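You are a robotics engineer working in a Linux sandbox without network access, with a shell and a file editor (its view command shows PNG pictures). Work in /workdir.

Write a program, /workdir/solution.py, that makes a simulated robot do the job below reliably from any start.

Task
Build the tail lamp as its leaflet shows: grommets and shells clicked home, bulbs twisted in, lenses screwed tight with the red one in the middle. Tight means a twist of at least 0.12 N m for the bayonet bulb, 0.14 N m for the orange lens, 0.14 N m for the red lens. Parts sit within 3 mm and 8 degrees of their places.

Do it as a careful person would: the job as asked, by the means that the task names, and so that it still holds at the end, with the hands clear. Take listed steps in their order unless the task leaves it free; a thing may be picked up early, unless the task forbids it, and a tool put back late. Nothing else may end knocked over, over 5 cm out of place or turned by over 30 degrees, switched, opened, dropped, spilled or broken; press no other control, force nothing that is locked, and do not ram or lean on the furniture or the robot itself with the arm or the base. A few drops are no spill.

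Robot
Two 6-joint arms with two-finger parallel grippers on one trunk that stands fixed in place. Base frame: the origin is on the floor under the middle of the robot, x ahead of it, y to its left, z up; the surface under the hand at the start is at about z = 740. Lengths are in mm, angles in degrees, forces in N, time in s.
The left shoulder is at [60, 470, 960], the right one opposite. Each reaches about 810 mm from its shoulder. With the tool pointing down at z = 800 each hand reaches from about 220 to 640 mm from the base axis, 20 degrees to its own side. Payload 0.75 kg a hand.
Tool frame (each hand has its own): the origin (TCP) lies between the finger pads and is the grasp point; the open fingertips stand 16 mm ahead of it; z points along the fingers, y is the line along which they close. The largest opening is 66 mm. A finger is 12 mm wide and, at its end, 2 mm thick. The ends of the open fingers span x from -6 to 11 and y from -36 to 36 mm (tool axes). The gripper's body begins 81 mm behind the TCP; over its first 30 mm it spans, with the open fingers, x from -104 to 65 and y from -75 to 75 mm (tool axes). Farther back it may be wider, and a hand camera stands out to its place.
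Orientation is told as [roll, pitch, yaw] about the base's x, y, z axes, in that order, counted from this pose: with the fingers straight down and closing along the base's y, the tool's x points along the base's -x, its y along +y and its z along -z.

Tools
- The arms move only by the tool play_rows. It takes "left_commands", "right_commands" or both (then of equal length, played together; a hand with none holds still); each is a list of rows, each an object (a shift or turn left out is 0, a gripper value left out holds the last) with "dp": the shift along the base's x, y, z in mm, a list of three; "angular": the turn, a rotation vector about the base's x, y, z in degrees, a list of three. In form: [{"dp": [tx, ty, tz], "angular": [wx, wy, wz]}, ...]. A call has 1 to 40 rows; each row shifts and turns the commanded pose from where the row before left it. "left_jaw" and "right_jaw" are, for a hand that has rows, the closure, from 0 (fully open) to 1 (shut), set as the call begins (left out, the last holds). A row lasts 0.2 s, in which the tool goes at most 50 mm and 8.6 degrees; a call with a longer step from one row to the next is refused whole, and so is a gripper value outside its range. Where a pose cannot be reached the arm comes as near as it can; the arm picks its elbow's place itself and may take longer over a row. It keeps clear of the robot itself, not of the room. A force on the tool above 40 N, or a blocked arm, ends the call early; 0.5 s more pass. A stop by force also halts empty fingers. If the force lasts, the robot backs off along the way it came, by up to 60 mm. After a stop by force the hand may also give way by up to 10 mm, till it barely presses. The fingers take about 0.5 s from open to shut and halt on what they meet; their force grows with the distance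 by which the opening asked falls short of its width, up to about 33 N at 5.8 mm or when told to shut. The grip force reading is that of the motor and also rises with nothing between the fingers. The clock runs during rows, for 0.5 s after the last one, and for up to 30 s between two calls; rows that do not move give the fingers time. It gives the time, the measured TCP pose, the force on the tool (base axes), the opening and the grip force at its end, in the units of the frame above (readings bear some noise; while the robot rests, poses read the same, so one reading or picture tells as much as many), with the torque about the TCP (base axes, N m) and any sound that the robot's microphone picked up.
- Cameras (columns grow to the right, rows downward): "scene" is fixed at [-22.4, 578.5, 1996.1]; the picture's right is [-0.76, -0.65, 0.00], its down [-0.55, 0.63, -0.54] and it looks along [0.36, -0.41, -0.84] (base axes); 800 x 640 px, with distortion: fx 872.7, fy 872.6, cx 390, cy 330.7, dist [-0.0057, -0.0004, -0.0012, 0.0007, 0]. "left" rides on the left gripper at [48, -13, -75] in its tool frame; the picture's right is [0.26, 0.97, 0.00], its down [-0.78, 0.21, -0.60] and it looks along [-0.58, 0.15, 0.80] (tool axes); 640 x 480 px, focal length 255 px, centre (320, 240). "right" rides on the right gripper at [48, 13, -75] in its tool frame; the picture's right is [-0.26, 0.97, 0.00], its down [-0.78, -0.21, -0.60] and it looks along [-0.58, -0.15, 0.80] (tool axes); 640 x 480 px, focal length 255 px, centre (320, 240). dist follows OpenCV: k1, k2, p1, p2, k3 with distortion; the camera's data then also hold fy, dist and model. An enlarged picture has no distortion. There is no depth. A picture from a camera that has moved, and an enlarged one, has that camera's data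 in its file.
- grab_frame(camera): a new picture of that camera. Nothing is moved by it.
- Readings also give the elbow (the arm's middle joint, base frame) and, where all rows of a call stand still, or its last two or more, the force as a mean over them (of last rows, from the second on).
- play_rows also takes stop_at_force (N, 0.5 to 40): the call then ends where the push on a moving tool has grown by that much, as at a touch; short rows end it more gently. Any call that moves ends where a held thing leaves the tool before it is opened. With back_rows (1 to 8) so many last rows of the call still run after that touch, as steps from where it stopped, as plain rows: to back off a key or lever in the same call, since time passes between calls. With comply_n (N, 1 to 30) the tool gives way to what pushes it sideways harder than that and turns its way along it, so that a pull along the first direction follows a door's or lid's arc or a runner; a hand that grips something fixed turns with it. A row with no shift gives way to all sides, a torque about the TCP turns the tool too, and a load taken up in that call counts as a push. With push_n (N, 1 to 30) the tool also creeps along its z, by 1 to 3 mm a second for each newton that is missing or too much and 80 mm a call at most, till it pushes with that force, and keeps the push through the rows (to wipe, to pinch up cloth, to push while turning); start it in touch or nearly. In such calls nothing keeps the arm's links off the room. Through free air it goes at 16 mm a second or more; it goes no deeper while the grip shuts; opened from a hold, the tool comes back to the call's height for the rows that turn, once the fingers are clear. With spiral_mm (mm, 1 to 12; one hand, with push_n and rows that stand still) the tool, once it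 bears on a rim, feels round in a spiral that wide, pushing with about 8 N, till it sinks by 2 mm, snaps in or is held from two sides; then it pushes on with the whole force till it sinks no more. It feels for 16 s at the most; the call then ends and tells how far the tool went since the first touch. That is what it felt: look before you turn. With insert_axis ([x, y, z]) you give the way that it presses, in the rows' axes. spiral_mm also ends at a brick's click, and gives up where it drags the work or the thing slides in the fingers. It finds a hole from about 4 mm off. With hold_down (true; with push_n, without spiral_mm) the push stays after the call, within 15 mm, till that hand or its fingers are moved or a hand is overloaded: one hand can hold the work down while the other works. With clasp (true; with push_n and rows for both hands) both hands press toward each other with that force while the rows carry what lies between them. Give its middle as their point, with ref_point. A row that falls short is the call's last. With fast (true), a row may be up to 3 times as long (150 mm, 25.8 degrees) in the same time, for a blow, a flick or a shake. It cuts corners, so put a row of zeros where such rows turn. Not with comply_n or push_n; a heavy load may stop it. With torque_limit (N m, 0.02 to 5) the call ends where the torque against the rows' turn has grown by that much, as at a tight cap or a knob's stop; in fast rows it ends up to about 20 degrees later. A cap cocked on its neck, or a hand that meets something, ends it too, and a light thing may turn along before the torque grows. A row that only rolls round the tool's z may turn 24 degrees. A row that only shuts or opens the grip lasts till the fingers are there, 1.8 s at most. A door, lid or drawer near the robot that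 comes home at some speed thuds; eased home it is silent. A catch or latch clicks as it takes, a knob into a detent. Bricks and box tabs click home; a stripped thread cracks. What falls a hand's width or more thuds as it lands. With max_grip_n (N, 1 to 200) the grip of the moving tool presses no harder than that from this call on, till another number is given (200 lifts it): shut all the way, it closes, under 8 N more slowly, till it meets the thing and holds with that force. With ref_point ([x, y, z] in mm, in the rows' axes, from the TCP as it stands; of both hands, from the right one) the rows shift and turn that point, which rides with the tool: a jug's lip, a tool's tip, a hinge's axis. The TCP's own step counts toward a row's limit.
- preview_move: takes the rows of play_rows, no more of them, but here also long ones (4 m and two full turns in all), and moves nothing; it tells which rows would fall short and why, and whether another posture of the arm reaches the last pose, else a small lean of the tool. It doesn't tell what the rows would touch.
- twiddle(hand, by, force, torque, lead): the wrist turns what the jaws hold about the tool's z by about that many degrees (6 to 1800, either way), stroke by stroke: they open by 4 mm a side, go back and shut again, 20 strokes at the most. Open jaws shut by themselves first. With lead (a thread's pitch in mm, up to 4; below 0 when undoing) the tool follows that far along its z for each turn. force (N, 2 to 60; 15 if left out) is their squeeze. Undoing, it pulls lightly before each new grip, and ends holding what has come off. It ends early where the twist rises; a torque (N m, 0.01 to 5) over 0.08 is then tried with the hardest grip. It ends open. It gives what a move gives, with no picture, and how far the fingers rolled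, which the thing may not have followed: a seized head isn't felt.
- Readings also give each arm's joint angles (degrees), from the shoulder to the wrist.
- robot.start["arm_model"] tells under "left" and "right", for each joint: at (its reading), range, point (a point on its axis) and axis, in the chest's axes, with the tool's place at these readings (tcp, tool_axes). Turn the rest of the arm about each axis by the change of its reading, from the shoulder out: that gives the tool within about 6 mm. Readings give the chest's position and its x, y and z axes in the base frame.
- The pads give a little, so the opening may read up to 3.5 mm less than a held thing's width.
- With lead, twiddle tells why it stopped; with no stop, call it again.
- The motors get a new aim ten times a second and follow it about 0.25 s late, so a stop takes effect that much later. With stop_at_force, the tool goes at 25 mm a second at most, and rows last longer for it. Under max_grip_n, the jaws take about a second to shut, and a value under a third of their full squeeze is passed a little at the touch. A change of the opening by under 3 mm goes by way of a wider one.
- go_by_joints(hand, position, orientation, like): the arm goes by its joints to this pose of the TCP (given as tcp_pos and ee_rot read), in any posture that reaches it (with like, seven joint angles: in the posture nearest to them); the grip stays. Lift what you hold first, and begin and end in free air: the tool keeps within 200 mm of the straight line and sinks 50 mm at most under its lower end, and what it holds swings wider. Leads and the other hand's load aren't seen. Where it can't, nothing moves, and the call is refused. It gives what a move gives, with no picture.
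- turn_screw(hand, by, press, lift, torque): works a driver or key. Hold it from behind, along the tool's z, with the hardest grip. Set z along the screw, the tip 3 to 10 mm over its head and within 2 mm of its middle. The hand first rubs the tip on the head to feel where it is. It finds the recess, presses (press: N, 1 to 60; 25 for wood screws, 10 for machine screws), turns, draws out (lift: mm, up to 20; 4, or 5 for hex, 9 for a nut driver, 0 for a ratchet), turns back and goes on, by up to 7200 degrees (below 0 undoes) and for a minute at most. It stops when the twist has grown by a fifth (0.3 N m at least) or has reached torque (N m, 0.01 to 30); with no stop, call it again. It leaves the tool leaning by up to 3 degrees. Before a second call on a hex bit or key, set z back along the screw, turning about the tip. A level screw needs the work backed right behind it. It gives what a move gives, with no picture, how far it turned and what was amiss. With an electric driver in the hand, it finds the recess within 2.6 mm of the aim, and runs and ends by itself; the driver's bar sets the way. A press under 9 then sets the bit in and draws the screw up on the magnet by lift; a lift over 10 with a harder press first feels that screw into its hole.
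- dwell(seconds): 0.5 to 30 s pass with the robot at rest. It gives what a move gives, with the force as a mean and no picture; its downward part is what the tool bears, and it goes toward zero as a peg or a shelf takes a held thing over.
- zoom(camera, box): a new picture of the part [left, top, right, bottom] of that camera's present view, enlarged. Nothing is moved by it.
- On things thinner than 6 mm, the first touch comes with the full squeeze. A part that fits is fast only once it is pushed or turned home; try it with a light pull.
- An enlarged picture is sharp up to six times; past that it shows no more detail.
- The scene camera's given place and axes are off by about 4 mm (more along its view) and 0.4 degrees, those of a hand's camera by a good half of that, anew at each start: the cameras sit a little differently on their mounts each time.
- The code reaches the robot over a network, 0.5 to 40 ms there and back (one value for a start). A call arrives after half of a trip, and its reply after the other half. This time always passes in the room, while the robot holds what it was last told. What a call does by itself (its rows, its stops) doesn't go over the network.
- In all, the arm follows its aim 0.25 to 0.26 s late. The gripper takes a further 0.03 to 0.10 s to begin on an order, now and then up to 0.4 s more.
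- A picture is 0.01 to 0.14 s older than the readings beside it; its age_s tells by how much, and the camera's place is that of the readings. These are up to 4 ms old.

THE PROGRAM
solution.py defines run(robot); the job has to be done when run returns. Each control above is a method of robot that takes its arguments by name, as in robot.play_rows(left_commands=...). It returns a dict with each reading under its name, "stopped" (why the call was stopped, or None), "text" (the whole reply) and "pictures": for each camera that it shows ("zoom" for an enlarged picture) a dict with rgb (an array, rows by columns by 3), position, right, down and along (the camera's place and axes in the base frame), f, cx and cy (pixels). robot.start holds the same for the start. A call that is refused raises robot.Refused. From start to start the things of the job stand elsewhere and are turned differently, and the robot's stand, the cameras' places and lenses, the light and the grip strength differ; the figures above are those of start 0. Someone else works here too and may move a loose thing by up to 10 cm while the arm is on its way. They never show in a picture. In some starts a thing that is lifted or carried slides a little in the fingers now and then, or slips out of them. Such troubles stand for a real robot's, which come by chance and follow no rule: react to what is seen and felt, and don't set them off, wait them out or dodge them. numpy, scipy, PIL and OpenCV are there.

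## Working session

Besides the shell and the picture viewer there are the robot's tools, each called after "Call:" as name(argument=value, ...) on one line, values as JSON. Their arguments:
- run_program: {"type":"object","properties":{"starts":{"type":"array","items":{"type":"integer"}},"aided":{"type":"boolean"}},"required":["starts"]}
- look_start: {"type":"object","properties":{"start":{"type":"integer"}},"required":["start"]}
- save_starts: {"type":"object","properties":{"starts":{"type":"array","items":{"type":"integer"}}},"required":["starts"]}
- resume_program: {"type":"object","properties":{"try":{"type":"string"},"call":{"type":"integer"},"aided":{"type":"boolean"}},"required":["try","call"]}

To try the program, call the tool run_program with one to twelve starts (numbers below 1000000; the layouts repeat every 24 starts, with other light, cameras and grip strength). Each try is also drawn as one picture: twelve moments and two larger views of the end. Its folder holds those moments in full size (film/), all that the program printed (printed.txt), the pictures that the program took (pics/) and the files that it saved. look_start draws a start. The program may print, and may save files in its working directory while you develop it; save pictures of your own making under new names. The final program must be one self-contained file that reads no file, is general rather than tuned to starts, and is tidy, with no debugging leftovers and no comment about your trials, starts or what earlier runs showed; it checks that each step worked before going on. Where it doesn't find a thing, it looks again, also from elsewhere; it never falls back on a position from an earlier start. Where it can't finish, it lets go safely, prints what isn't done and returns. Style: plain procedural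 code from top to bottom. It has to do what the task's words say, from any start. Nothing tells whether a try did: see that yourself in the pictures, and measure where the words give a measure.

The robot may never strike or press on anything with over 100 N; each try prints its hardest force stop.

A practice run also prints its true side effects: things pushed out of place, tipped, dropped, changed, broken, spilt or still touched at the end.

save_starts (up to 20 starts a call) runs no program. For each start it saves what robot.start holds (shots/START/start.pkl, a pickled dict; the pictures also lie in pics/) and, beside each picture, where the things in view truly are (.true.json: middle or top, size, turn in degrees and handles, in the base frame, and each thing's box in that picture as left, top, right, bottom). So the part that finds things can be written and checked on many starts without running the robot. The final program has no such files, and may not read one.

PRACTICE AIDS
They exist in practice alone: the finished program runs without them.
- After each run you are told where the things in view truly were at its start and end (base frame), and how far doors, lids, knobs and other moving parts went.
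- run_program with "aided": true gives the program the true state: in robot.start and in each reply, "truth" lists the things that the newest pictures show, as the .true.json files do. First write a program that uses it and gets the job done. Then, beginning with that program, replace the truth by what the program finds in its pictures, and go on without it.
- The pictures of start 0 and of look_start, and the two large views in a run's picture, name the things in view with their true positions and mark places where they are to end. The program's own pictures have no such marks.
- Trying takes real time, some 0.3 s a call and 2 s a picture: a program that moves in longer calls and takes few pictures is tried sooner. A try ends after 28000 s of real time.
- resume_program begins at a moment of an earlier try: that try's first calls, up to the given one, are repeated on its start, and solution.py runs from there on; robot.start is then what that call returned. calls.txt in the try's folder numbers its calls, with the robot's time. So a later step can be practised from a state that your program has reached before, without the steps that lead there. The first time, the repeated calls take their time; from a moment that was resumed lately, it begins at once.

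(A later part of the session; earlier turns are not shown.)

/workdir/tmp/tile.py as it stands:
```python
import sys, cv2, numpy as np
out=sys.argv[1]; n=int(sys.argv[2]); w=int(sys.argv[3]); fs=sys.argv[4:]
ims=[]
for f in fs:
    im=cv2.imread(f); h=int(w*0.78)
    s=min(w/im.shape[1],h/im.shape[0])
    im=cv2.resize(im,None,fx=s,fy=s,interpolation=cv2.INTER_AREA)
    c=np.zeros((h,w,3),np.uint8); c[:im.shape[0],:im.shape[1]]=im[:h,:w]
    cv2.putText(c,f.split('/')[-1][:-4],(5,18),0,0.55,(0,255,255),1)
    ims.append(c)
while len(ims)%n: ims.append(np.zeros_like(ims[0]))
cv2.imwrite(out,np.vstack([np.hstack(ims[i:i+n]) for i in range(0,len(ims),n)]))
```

Call:
run_program(starts=[9,15])

```text
start 9: the program ran to its end; ended at 213 s after 157 calls; force stops 0; side effects: none; picture: runs/009_start9/film.png
truly, at the start (base frame, mm): coil spring middle [419.0, 331.0, 755.0], turned -75.0 degrees; brown rivet disc middle [475.0, 346.0, 759.0], turned -75.0 degrees; chrome reflector middle [552.0, -158.0, 747.0], turned -100.0 degrees; coil spring middle [435.0, 273.0, 755.0], turned -5.0 degrees; brown rivet disc middle [491.0, 288.0, 759.0], turned -50.0 degrees; chrome reflector middle [618.0, -274.0, 747.0], turned -93.0 degrees; coil spring middle [450.0, 215.0, 755.0], turned 65.0 degrees; brown rivet disc middle [506.0, 231.0, 759.0], turned -25.0 degrees; chrome reflector middle [534.0, -314.0, 747.0], turned -82.0 degrees; holder shell middle [531.0, 361.0, 767.0], turned -75.0 degrees; bayonet bulb middle [466.0, -178.0, 762.0], turned -101.0 degrees; orange lens middle [699.0, -255.0, 774.0], turned -98.0 degrees; holder shell middle [547.0, 304.0, 767.0], turned -75.0 degrees; bayonet bulb middle [457.0, -222.0, 762.0], turned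 -101.0 degrees; red lens middle [619.0, -44.0, 774.0], turned -89.0 degrees; holder shell middle [562.0, 246.0, 767.0], turned -75.0 degrees
truly, at the end (base frame, mm): coil spring middle [419.0, 331.0, 755.0], turned -75.0 degrees; brown rivet disc middle [475.0, 346.0, 759.0], turned -75.0 degrees; chrome reflector middle [552.0, -158.0, 747.0], turned -100.0 degrees; coil spring middle [435.0, 273.0, 755.0], turned -5.0 degrees; brown rivet disc middle [491.0, 288.0, 759.0], turned -50.0 degrees; chrome reflector middle [618.0, -274.0, 747.0], turned -93.0 degrees; coil spring middle [450.0, 215.0, 755.0], turned 65.0 degrees; brown rivet disc middle [506.0, 231.0, 759.0], turned -25.0 degrees; chrome reflector middle [534.0, -314.0, 747.0], turned -82.0 degrees; holder shell middle [531.0, 361.0, 767.0], turned -75.0 degrees; bayonet bulb middle [466.0, -178.0, 762.0], turned -101.0 degrees; orange lens middle [699.0, -255.0, 774.0], turned -98.0 degrees; holder shell middle [547.0, 304.0, 767.0], turned -75.0 degrees; bayonet bulb middle [457.0, -222.0, 762.0], turned -101.0 degrees; red lens middle [619.0, -44.0, 774.0], turned -89.0 degrees; holder shell middle [562.0, 246.0, 767.0], turned -75.0 degrees
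left [46. 40. 60. -0. 80. -0.] mid [-0.15  0.99 -0.16  0.21  0.75 -0.08] half [0.15 0.96 0.6  0.27 0.27 0.16]
left [39. 42. 66. -0. 72. -0.] mid [ 0.01  0.79  0.27  0.01  0.48 -0.12] half [0.15 0.79 0.49 0.24 0.15 0.24]
left [39. 47. 62. -0. 72. 70.] mid [-0.08  0.95 -0.24  0.05  0.94 -0.09] half [0.23 0.79 0.28 0.22 0.25 0.14]
left [ 39.  47.  62.  -0.  72. -60.] mid [-0.07  0.84  0.07 -0.02  0.71 -0.08] half [0.21 0.88 0.36 0.2  0.25 0.05]
left [37. 43. 70. -0. 67. 10.] mid [-0.1   0.68  0.19  0.03  0.69 -0.42] half [0.07 0.8  0.31 0.42 0.31 0.04]
left [45. 45. 67.  0. 48. -0.] mid [-0.08  0.88  0.02 -0.05  0.88 -0.11] half [0.18 0.86 0.34 0.07 0.23 0.41]
left [46. 43. 77.  0. 30.  0.] mid [-0.16  0.58  0.43  0.11  0.57 -0.32] half [0.08 0.94 0.49 0.59 0.24 0.29]
left [50. 47. 73. -0. 17.  0.] mid [-0.11  0.81  0.21  0.09  0.94 -0.12] half [0.21 0.86 0.38 0.   0.18 0.07]
left [ 50.  41.  74. -22.  41.  44.] mid [-0.03  0.55  0.33  0.4   0.55 -0.56] half [0.15 0.91 0.27 0.54 0.36 0.22]
left [ 33.  25.  94.  -0.  61. -40.] mid [-0.2   0.51 -0.26  0.2   1.24 -0.25] half [0.12 0.81 0.53 0.21 0.22 0.04]
left [56. 48. 50. -0. 83. 45.] mid [ 0.01  1.13 -0.45 -0.2   0.8  -0.2 ] half [0.1  1.28 1.01 0.27 0.17 0.11]
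right [50. 51. 39.  0. 90. -0.] mid [-0.02  1.4  -1.08  0.16  1.27 -0.33] half [0.18 0.76 0.08 0.23 0.43 0.06]
right [43. 50. 51.  0. 79. -0.] mid [-0.14  0.9  -0.24  0.26  0.93 -0.46] half [0.29 0.96 0.45 0.12 0.19 0.18]
right [43. 56. 44.  0. 80. 70.] mid [ 0.02  0.77  0.25 -0.15  0.29 -0.  ] half [0.16 0.72 0.05 0.17 0.43 0.17]
right [ 43.  56.  44.   0.  80. -60.] mid [-0.1   1.48 -1.06  0.26  1.39 -0.42] half [0.17 1.   0.26 0.07 0.12 0.21]
right [41. 50. 56.  0. 73. 10.] mid [ 0.09  0.83 -0.03  0.08  0.75 -0.27] half [0.14 0.83 0.17 0.16 0.33 0.28]
right [48. 54. 50. -0. 56. -0.] mid [ 0.03  0.92  0.12  0.07  0.65 -0.28] half [0.09 0.86 0.12 0.3  0.43 0.01]
right [49. 50. 63.  0. 37. -0.] mid [-0.15  0.58  0.46  0.58  0.79 -0.89] half [0.11 0.98 0.43 0.2  0.3  0.14]
right [53. 55. 56.  0. 26.  0.] mid [-0.12  0.71  0.55  0.68  0.57 -0.78] half [0.14 0.93 0.27 0.39 0.31 0.08]
right [ 53.  48.  60. -20.  47.  40.] mid [-0.03  0.55  0.78  0.34  0.14 -0.54] half [0.23 1.06 0.71 0.03 0.01 0.11]
right [ 39.  30.  85.   0.  64. -40.] mid [-0.06  0.51 -0.13  0.27  1.11 -0.53] half [0.09 0.88 0.46 0.23 0.29 0.  ]
right [ 59.  68.  11.   0. 101.  45.] mid [ 0.02 -0.26  1.23 -0.18 -0.16 -0.2 ] half [0.1  0.28 0.39 0.31 0.42 0.07]

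start 15: the program ran to its end; ended at 215 s after 157 calls; force stops 0; side effects: none; picture: runs/009_start15/film.png
truly, at the start (base frame, mm): coil spring middle [337.0, 317.0, 755.0], turned -62.0 degrees; brown rivet disc middle [388.0, 344.0, 759.0], turned -62.0 degrees; chrome reflector middle [618.0, -121.0, 747.0], turned -115.0 degrees; coil spring middle [365.0, 264.0, 755.0], turned 8.0 degrees; brown rivet disc middle [416.0, 291.0, 759.0], turned -37.0 degrees; chrome reflector middle [527.0, -226.0, 747.0], turned -106.0 degrees; coil spring middle [393.0, 211.0, 755.0], turned 78.0 degrees; brown rivet disc middle [444.0, 238.0, 759.0], turned -12.0 degrees; holder shell middle [439.0, 371.0, 767.0], turned -62.0 degrees; bayonet bulb middle [287.0, -152.0, 762.0], turned -56.0 degrees; orange lens middle [636.0, -258.0, 774.0], turned -70.0 degrees; holder shell middle [467.0, 318.0, 767.0], turned -62.0 degrees; bayonet bulb middle [312.0, -190.0, 762.0], turned -56.0 degrees; red lens middle [715.0, -120.0, 774.0], turned -58.0 degrees; holder shell middle [495.0, 265.0, 767.0], turned -62.0 degrees; bayonet bulb middle [337.0, -227.0, 762.0], turned -56.0 degrees
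truly, at the end (base frame, mm): brown rivet disc middle [388.0, 344.0, 759.0], turned -62.0 degrees; chrome reflector middle [618.0, -121.0, 747.0], turned -115.0 degrees; coil spring middle [365.0, 264.0, 755.0], turned 8.0 degrees; brown rivet disc middle [416.0, 291.0, 759.0], turned -37.0 degrees; chrome reflector middle [527.0, -226.0, 747.0], turned -106.0 degrees; coil spring middle [393.0, 211.0, 755.0], turned 78.0 degrees; brown rivet disc middle [444.0, 238.0, 759.0], turned -12.0 degrees; chrome reflector middle [493.0, -310.0, 747.0], turned -63.0 degrees; holder shell middle [439.0, 371.0, 767.0], turned -62.0 degrees; bayonet bulb middle [287.0, -152.0, 762.0], turned -56.0 degrees; orange lens middle [636.0, -258.0, 774.0], turned -70.0 degrees; holder shell middle [467.0, 318.0, 767.0], turned -62.0 degrees; bayonet bulb middle [312.0, -190.0, 762.0], turned -56.0 degrees; red lens middle [715.0, -120.0, 774.0], turned -58.0 degrees; holder shell middle [495.0, 265.0, 767.0], turned -62.0 degrees; bayonet bulb middle [337.0, -227.0, 762.0], turned -56.0 degrees
left [46. 42. 56. -0. 82. -0.] mid [-0.13  0.95 -0.18  0.27  0.81  0.07] half [0.19 1.02 0.61 0.12 0.02 0.25]
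left [39. 44. 63. -0. 73.  0.] mid [ 0.04  0.69  0.06  0.07  0.74 -0.07] half [0.09 0.96 0.61 0.29 0.04 0.02]
left [39. 49. 58. -0. 74. 70.] mid [ 0.09  0.89 -0.05 -0.19  0.72  0.17] half [0.11 0.82 0.25 0.26 0.32 0.06]
left [ 39.  49.  58.  -0.  74. -60.] mid [-0.07  0.86 -0.03  0.07  0.86 -0.29] half [0.12 0.88 0.28 0.26 0.31 0.17]
left [37. 45. 66. -0. 69. 10.] mid [-0.11  0.75 -0.05  0.11  0.95 -0.2 ] half [0.13 0.8  0.2  0.16 0.47 0.03]
left [45. 47. 63.  0. 50. -0.] mid [-0.1   0.9   0.    0.19  0.78 -0.32] half [0.12 0.88 0.35 0.12 0.13 0.15]
left [46. 45. 74. -0. 31.  0.] mid [-0.19  0.57  0.46  0.78  0.65 -0.92] half [0.15 0.87 0.38 0.1  0.19 0.35]
left [50. 49. 70. -0. 19.  0.] mid [-0.11  0.71  0.28  0.79  0.83 -1.05] half [0.19 0.97 0.28 0.15 0.44 0.14]
left [ 50.  42.  71. -22.  42.  43.] mid [-0.1   0.65  0.4   0.33  0.51 -0.52] half [0.11 0.98 0.52 0.2  0.08 0.05]
left [ 34.  27.  91.  -0.  62. -40.] mid [-0.2   0.33  0.07  0.34  1.02 -0.44] half [0.21 0.71 0.3  0.14 0.36 0.25]
left [56. 50. 45. -0. 85. 45.] mid [-0.04  0.84  0.06 -0.02  0.6  -0.  ] half [0.08 0.76 0.1  0.16 0.4  0.03]
right [49. 52. 39.  0. 90. -0.] mid [-0.1   1.22 -0.96  0.3   1.33 -0.63] half [0.09 0.69 0.01 0.29 0.48 0.17]
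right [42. 50. 50.  0. 79.  0.] mid [-0.09  0.63  0.1   0.2   0.96 -0.47] half [0.14 1.09 0.77 0.27 0.01 0.16]
right [42. 56. 43.  0. 81. 70.] mid [-0.01  0.51  0.56 -0.01  0.41 -0.51] half [0.06 0.94 0.42 0.37 0.24 0.08]
right [ 42.  56.  43.   0.  81. -60.] mid [-0.21  1.13 -0.49  0.39  1.32 -0.6 ] half [0.15 0.83 0.21 0.19 0.26 0.12]
right [40. 51. 55.  0. 74. 10.] mid [-0.19  0.58  0.49  0.33  0.44 -0.65] half [0.16 0.84 0.25 0.24 0.45 0.07]
right [47. 54. 49.  0. 57. -0.] mid [-0.11  0.74  0.3   0.25  0.85 -0.54] half [0.14 1.02 0.36 0.25 0.25 0.15]
right [48. 51. 62.  0. 37. -0.] mid [-0.19  0.55  0.49  0.55  0.74 -1.01] half [0.24 0.94 0.35 0.18 0.39 0.01]
right [52. 55. 56. -0. 26.  0.] mid [-0.15  0.62  0.72  1.1   0.74 -1.42] half [0.22 0.99 0.41 0.1  0.07 0.05]
right [ 52.  48.  59. -20.  47.  40.] mid [-0.13  0.62  0.48  0.72  0.44 -0.93] half [0.19 1.11 0.86 0.12 0.14 0.32]
right [ 38.  31.  85.   0.  65. -40.] mid [-0.21  0.52 -0.26  0.38  1.4  -0.78] half [0.26 0.89 0.61 0.04 0.13 0.28]
right [ 58.  67.  11.   0. 101.  45.] mid [-0.04 -0.22  2.02  0.01 -0.47 -0.38] half [0.23 0.02 1.79 0.13 1.02 0.04]
```

```bash
cd /workdir; cat runs/009_start9/printed.txt; head -6 runs/009_start15/printed.txt; python3 tmp/tile.py tmp/a.png 3 660 $(ls runs/009_start9/pics/*zoom.png | sed -n '2p;3p;5p;6p;7p;8p')
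```

```text
left [46. 40. 60. -0. 80. -0.] mid [-0.15  0.99 -0.16  0.21  0.75 -0.08] half [0.15 0.96 0.6  0.27 0.27 0.16]
left [39. 42. 66. -0. 72. -0.] mid [ 0.01  0.79  0.27  0.01  0.48 -0.12] half [0.15 0.79 0.49 0.24 0.15 0.24]
left [39. 47. 62. -0. 72. 70.] mid [-0.08  0.95 -0.24  0.05  0.94 -0.09] half [0.23 0.79 0.28 0.22 0.25 0.14]
left [ 39.  47.  62.  -0.  72. -60.] mid [-0.07  0.84  0.07 -0.02  0.71 -0.08] half [0.21 0.88 0.36 0.2  0.25 0.05]
left [37. 43. 70. -0. 67. 10.] mid [-0.1   0.68  0.19  0.03  0.69 -0.42] half [0.07 0.8  0.31 0.42 0.31 0.04]
left [45. 45. 67.  0. 48. -0.] mid [-0.08  0.88  0.02 -0.05  0.88 -0.11] half [0.18 0.86 0.34 0.07 0.23 0.41]
left [46. 43. 77.  0. 30.  0.] mid [-0.16  0.58  0.43  0.11  0.57 -0.32] half [0.08 0.94 0.49 0.59 0.24 0.29]
left [50. 47. 73. -0. 17.  0.] mid [-0.11  0.81  0.21  0.09  0.94 -0.12] half [0.21 0.86 0.38 0.   0.18 0.07]
left [ 50.  41.  74. -22.  41.  44.] mid [-0.03  0.55  0.33  0.4   0.55 -0.56] half [0.15 0.91 0.27 0.54 0.36 0.22]
left [ 33.  25.  94.  -0.  61. -40.] mid [-0.2   0.51 -0.26  0.2   1.24 -0.25] half [0.12 0.81 0.53 0.21 0.22 0.04]
left [56. 48. 50. -0. 83. 45.] mid [ 0.01  1.13 -0.45 -0.2   0.8  -0.2 ] half [0.1  1.28 1.01 0.27 0.17 0.11]
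right [50. 51. 39.  0. 90. -0.] mid [-0.02  1.4  -1.08  0.16  1.27 -0.33] half [0.18 0.76 0.08 0.23 0.43 0.06]
right [43. 50. 51.  0. 79. -0.] mid [-0.14  0.9  -0.24  0.26  0.93 -0.46] half [0.29 0.96 0.45 0.12 0.19 0.18]
right [43. 56. 44.  0. 80. 70.] mid [ 0.02  0.77  0.25 -0.15  0.29 -0.  ] half [0.16 0.72 0.05 0.17 0.43 0.17]
right [ 43.  56.  44.   0.  80. -60.] mid [-0.1   1.48 -1.06  0.26  1.39 -0.42] half [0.17 1.   0.26 0.07 0.12 0.21]
right [41. 50. 56.  0. 73. 10.] mid [ 0.09  0.83 -0.03  0.08  0.75 -0.27] half [0.14 0.83 0.17 0.16 0.33 0.28]
right [48. 54. 50. -0. 56. -0.] mid [ 0.03  0.92  0.12  0.07  0.65 -0.28] half [0.09 0.86 0.12 0.3  0.43 0.01]
right [49. 50. 63.  0. 37. -0.] mid [-0.15  0.58  0.46  0.58  0.79 -0.89] half [0.11 0.98 0.43 0.2  0.3  0.14]
right [53. 55. 56.  0. 26.  0.] mid [-0.12  0.71  0.55  0.68  0.57 -0.78] half [0.14 0.93 0.27 0.39 0.31 0.08]
right [ 53.  48.  60. -20.  47.  40.] mid [-0.03  0.55  0.78  0.34  0.14 -0.54] half [0.23 1.06 0.71 0.03 0.01 0.11]
right [ 39.  30.  85.   0.  64. -40.] mid [-0.06  0.51 -0.13  0.27  1.11 -0.53] half [0.09 0.88 0.46 0.23 0.29 0.  ]
right [ 59.  68.  11.   0. 101.  45.] mid [ 0.02 -0.26  1.23 -0.18 -0.16 -0.2 ] half [0.1  0.28 0.39 0.31 0.42 0.07]
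left [46. 42. 56. -0. 82. -0.] mid [-0.13  0.95 -0.18  0.27  0.81  0.07] half [0.19 1.02 0.61 0.12 0.02 0.25]
left [39. 44. 63. -0. 73.  0.] mid [ 0.04  0.69  0.06  0.07  0.74 -0.07] half [0.09 0.96 0.61 0.29 0.04 0.02]
left [39. 49. 58. -0. 74. 70.] mid [ 0.09  0.89 -0.05 -0.19  0.72  0.17] half [0.11 0.82 0.25 0.26 0.32 0.06]
left [ 39.  49.  58.  -0.  74. -60.] mid [-0.07  0.86 -0.03  0.07  0.86 -0.29] half [0.12 0.88 0.28 0.26 0.31 0.17]
left [37. 45. 66. -0. 69. 10.] mid [-0.11  0.75 -0.05  0.11  0.95 -0.2 ] half [0.13 0.8  0.2  0.16 0.47 0.03]
left [45. 47. 63.  0. 50. -0.] mid [-0.1   0.9   0.    0.19  0.78 -0.32] half [0.12 0.88 0.35 0.12 0.13 0.15]
```

View /workdir/tmp/a.png

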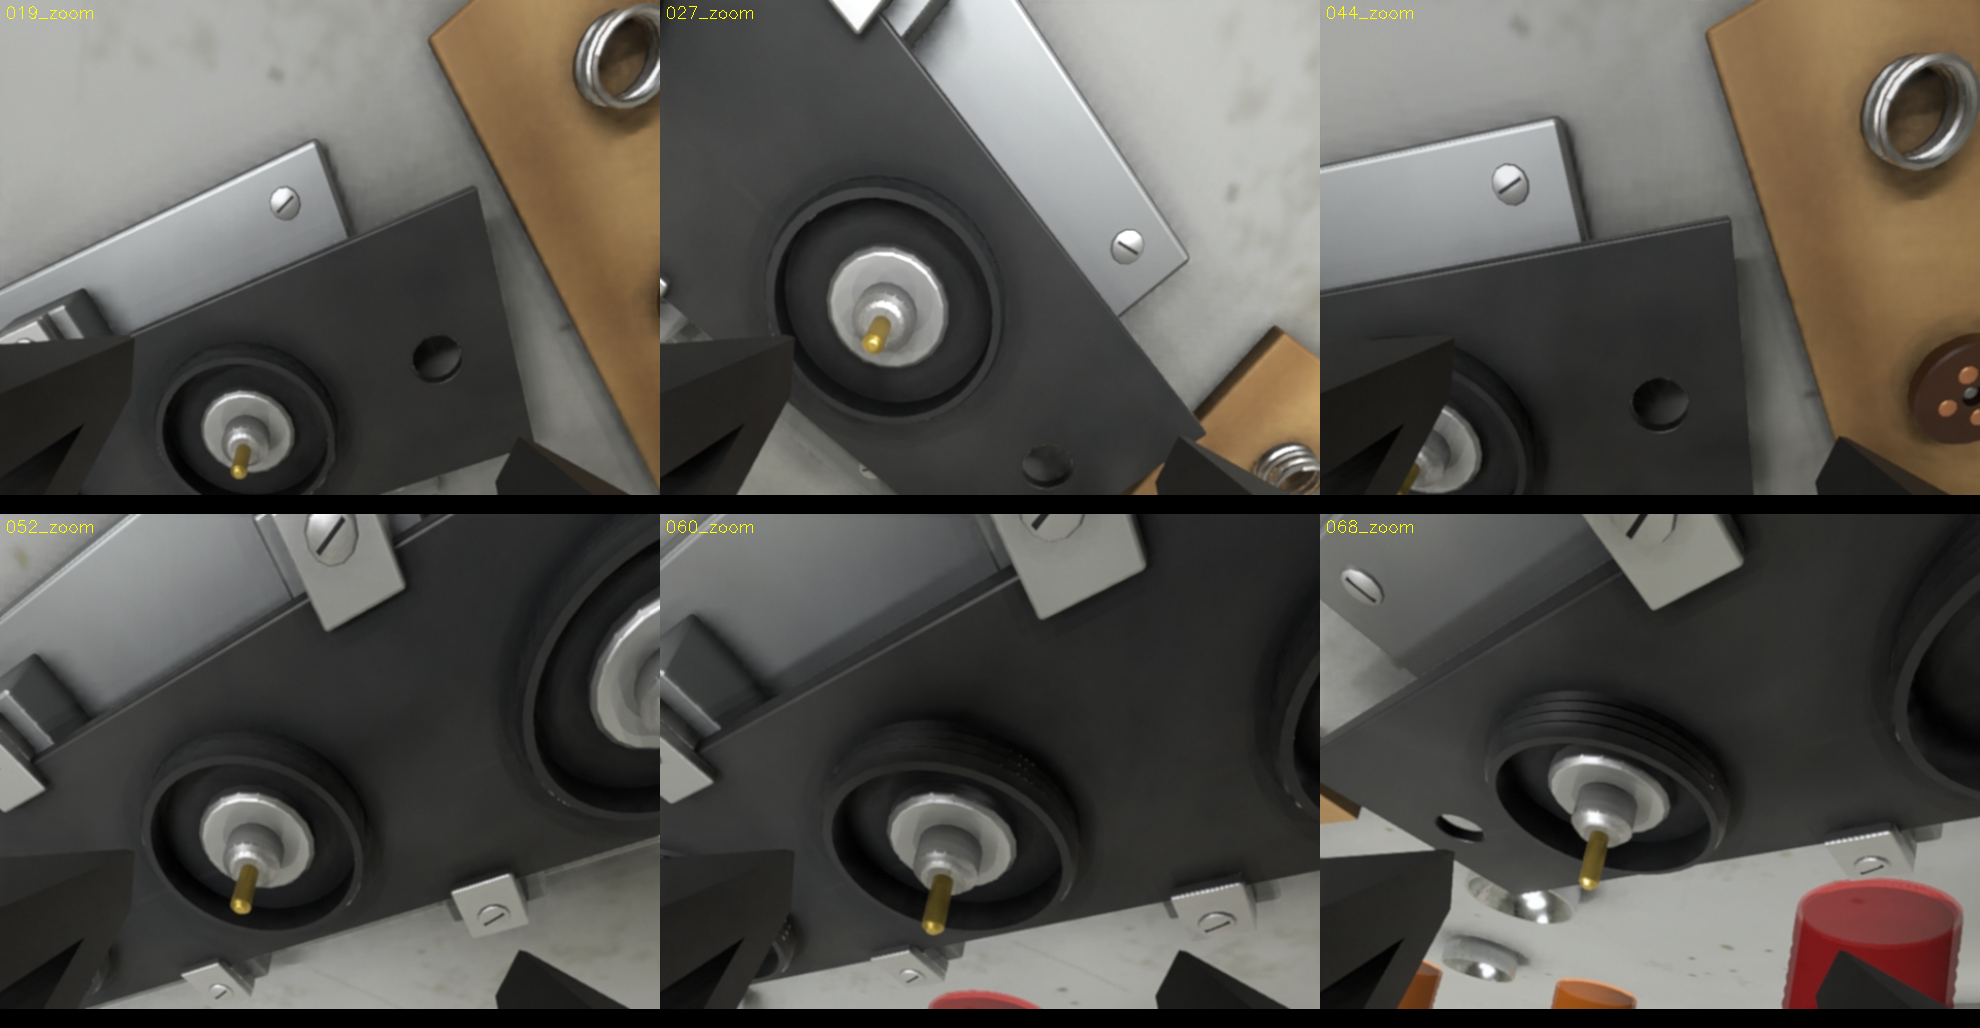

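```bash
cd /workdir; ls; ls tmp runs; cat tmp/kin.py; cat tmp/head.py; cat tmp/vis0.py
```

```text
pics
runs
shots
solution.py
start0
tmp
runs:
003_start4
004_start14
005_start4
006_start4
007_start15
007_start21
007_start4
007_start9
008_start21
009_start15
009_start9

tmp:
a.png
b.png
click.py
fing.py
fing2.py
fits.pkl
head.py
kin.py
m0.png
m1.png
m2.png
m3.png
mont.py
o_15_1.png
o_15_10.png
o_15_11.png
o_15_12.png
o_15_13.png
o_15_14.png
o_15_15.png
o_15_16.png
o_15_17.png
o_15_18.png
o_15_19.png
o_15_2.png
o_15_20.png
o_15_21.png
o_15_22.png
o_15_23.png
o_15_24.png
o_15_25.png
o_15_26.png
o_15_27.png
o_15_28.png
o_15_29.png
o_15_3.png
o_15_30.png
o_15_31.png
o_15_6.png
o_15_7.png
o_15_8.png
o_15_9.png
o_21_10.png
o_21_11.png
o_21_12.png
o_21_13.png
o_21_14.png
o_21_15.png
o_21_16.png
o_21_17.png
o_21_18.png
o_21_19.png
o_21_20.png
o_21_21.png
o_21_22.png
o_21_23.png
o_21_24.png
o_21_25.png
o_21_26.png
o_21_27.png
o_21_28.png
o_21_29.png
o_21_30.png
o_21_5.png
o_21_6.png
o_21_7.png
o_21_8.png
o_21_9.png
o_4_1.png
o_4_10.png
o_4_11.png
o_4_12.png
o_4_13.png
o_4_14.png
o_4_15.png
o_4_16.png
o_4_17.png
o_4_18.png
o_4_19.png
o_4_2.png
o_4_20.png
o_4_21.png
o_4_22.png
o_4_23.png
o_4_24.png
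o_4_25.png
o_4_26.png
o_4_27.png
o_4_28.png
o_4_29.png
o_4_3.png
o_4_30.png
o_4_31.png
o_4_6.png
o_4_7.png
o_4_8.png
o_4_9.png
o_9_1.png
o_9_10.png
o_9_11.png
o_9_12.png
o_9_13.png
o_9_14.png
o_9_15.png
o_9_16.png
o_9_17.png
o_9_18.png
o_9_19.png
o_9_2.png
o_9_20.png
o_9_21.png
o_9_22.png
o_9_23.png
o_9_24.png
o_9_25.png
o_9_26.png
o_9_27.png
o_9_28.png
o_9_29.png
o_9_3.png
o_9_30.png
o_9_31.png
o_9_6.png
o_9_7.png
o_9_8.png
o_9_9.png
ortho.py
plate0.py
plate1.py
tile.py
top.py
top0.png
top1.png
vis0.py
import numpy as np
from scipy.spatial.transform import Rotation as Ro
SIDE={'left':-1.,'right':1.}
R0=np.diag([-1.,1,-1])
def rz(a):
    c,s=np.cos(np.radians(a)),np.sin(np.radians(a)); return np.array([[c,-s,0],[s,c,0],[0,0,1.]])
def ry(a):
    c,s=np.cos(np.radians(a)),np.sin(np.radians(a)); return np.array([[c,0,s],[0,1.,0],[-s,0,c]])
def rot(r): return Ro.from_euler('xyz',r,degrees=True).as_matrix()@R0
def tool(az,tilt): return rz(az)@ry(-tilt)@R0
UP=np.array([59.55,0,300.]); FORE=300.; HAND=199.74
def shoulder(h): return np.array([60,-470*SIDE[h],960.])
def fk(h,q):
    s=SIDE[h]; A=rz(s*q[0])@ry(q[1]); B=A@ry(q[2]); R=B@rz(s*q[3])@ry(q[4])@rz(s*q[5])
    return shoulder(h)+A@UP+B[:,2]*FORE+R[:,2]*HAND,R
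def ik(h,p,R):
    s=SIDE[h]; w=np.array(p)-R[:,2]*HAND-shoulder(h)
    az=np.degrees(np.arctan2(w[1],w[0])); r=np.hypot(w[0],w[1]); D=np.linalg.norm(w); L=np.linalg.norm(UP)
    o=np.degrees(np.arctan2(UP[0],UP[2]))
    bend=np.degrees(np.arccos(np.clip((D*D-L*L-FORE**2)/(2*L*FORE),-1,1)))
    q2=np.degrees(np.arctan2(r,w[2]))-np.degrees(np.arctan2(FORE*np.sin(np.radians(bend)),L+FORE*np.cos(np.radians(bend))))-o
    q3=bend+o
    M=(rz(az)@ry(q2+q3)).T@R
    q5=np.degrees(np.arccos(np.clip(M[2,2],-1,1)))
    q4=np.degrees(np.arctan2(M[1,2],M[0,2])); q6=np.degrees(np.arctan2(M[2,1],-M[2,0]))
    return np.array([s*az,q2,q3,s*q4,q5,s*q6])
import cv2, time, pickle
import numpy as np, cv2
from scipy.spatial.transform import Rotation as Ro
from scipy.ndimage import map_coordinates
def camR(p):
    u,_,v=np.linalg.svd(np.array([p['right'],p['down'],p['along']]).T); return u@v
def grey(p):
    return cv2.GaussianBlur(np.sqrt(p['rgb'].astype('f4').mean(2)+4),(0,0),0.7)
def proj(p,Q): return Q[:,:2]/np.maximum(Q[:,2:],1)*p['f']+[p['cx']-.5,p['cy']-.5]
# samples: P,T,N,pol
def circle(c,r,pol,n=48):
    a=(np.arange(n)+.5)*2*np.pi/n; N=np.c_[np.cos(a),np.sin(a),0*a]
    return np.c_[np.array(c)+r*N,np.c_[-N[:,1],N[:,0],0*a],N,np.full(n,pol)]
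def line(a,b,N,pol,n):
    a=np.array(a,float);b=np.array(b,float); t=(np.arange(n)+.5)[:,None]/n
    return np.c_[a+t*(b-a),np.tile((b-a)/np.linalg.norm(b-a),(n,1)),np.tile(N,(n,1)),np.full(n,pol)]
def sides(c,r,z0,z1,pol,eye,n=6):
    d=eye[:2]-c[:2]; D=np.linalg.norm(d); out=[]
    for s in (-1,1):
        a=np.arctan2(d[1],d[0])+s*np.arccos(min(r/D,1)); N=np.array([np.cos(a),np.sin(a),0])
        out.append(line(np.r_[c[:2],z0]+r*N,np.r_[c[:2],z1]+r*N,N,pol,n))
    return np.vstack(out)
def hidden(P,eye,tubes,boxes):
    D=eye-P; L=np.linalg.norm(D,axis=1); h=np.zeros(len(P),bool); D=np.where(abs(D)<1e-9,1e-9,D)
    for x,y,ri,ro,z0,z1 in tubes:
        a=(z0+.05-P[:,2])/D[:,2]; b=(z1-.05-P[:,2])/D[:,2]
        t0=np.maximum(np.minimum(a,b),0.3/L); t1=np.minimum(np.maximum(a,b),1)
        o=P[:,:2]-[x,y]; tm=np.clip(-(o*D[:,:2]).sum(1)/(D[:,:2]**2).sum(1),t0,t1)
        rr=lambda t: np.linalg.norm(o+t[:,None]*D[:,:2],axis=1)
        h|=(t1>t0)&(rr(tm)<ro-.05)&(np.maximum(rr(t0),rr(t1))>ri+.05)
    for lo,hi in boxes:
        a=(np.array(lo)+.05-P)/D; b=(np.array(hi)-.05-P)/D
        h|=np.maximum(np.minimum(a,b).max(1),0.3/L)<np.minimum(np.maximum(a,b).min(1),1)
    return h
def search(p,g,S,R,t,rng,mask=None):
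    Q=S[:,:3]@R.T+t; u=proj(p,Q); tt=proj(p,Q+.05*S[:,3:6]@R.T)-u; tt/=np.linalg.norm(tt,axis=1)[:,None]+1e-12
    n=np.c_[tt[:,1],-tt[:,0]]; n*=np.sign(((proj(p,Q+.05*S[:,6:9]@R.T)-u)*n).sum(1)+1e-12)[:,None]
    H,W=g.shape; ok=(Q[:,2]>5)&(u[:,0]>3)&(u[:,0]<W-4)&(u[:,1]>3)&(u[:,1]<H-4)
    if mask is not None: ok&=~mask[np.clip(u[:,1],0,H-1).astype(int),np.clip(u[:,0],0,W-1).astype(int)]
    k=np.arange(-rng-1,rng+1.01,.5); prof=0
    for o in (-1,0,1):
        X=u[:,None]+k[None,:,None]*n[:,None]+o*tt[:,None]
        prof=prof+map_coordinates(g,[X[...,1],X[...,0]],order=1,mode='nearest')/3
    d=prof[:,2:]-prof[:,:-2]; k=k[1:-1]; d=np.where(S[:,9:10]==0,abs(d),d*S[:,9:10])
    pk=(d[:,1:-1]>=d[:,2:])&(d[:,1:-1]>d[:,:-2])
    sc=np.where(pk,np.minimum(d[:,1:-1],1.0)*np.exp(-.5*(k[1:-1]/rng*1.3)**2),0); i=sc.argmax(1)+1; r=np.arange(len(u))
    a,b,c=d[r,i-1],d[r,i],d[r,i+1]; off=k[i]+.25*(a-c)/np.minimum(a-2*b+c,-1e-6)
    w=np.where(ok&(sc.max(1)>.08),np.clip(b/.6,0,1),0)
    return u+off[:,None]*n,n,w,ok
```

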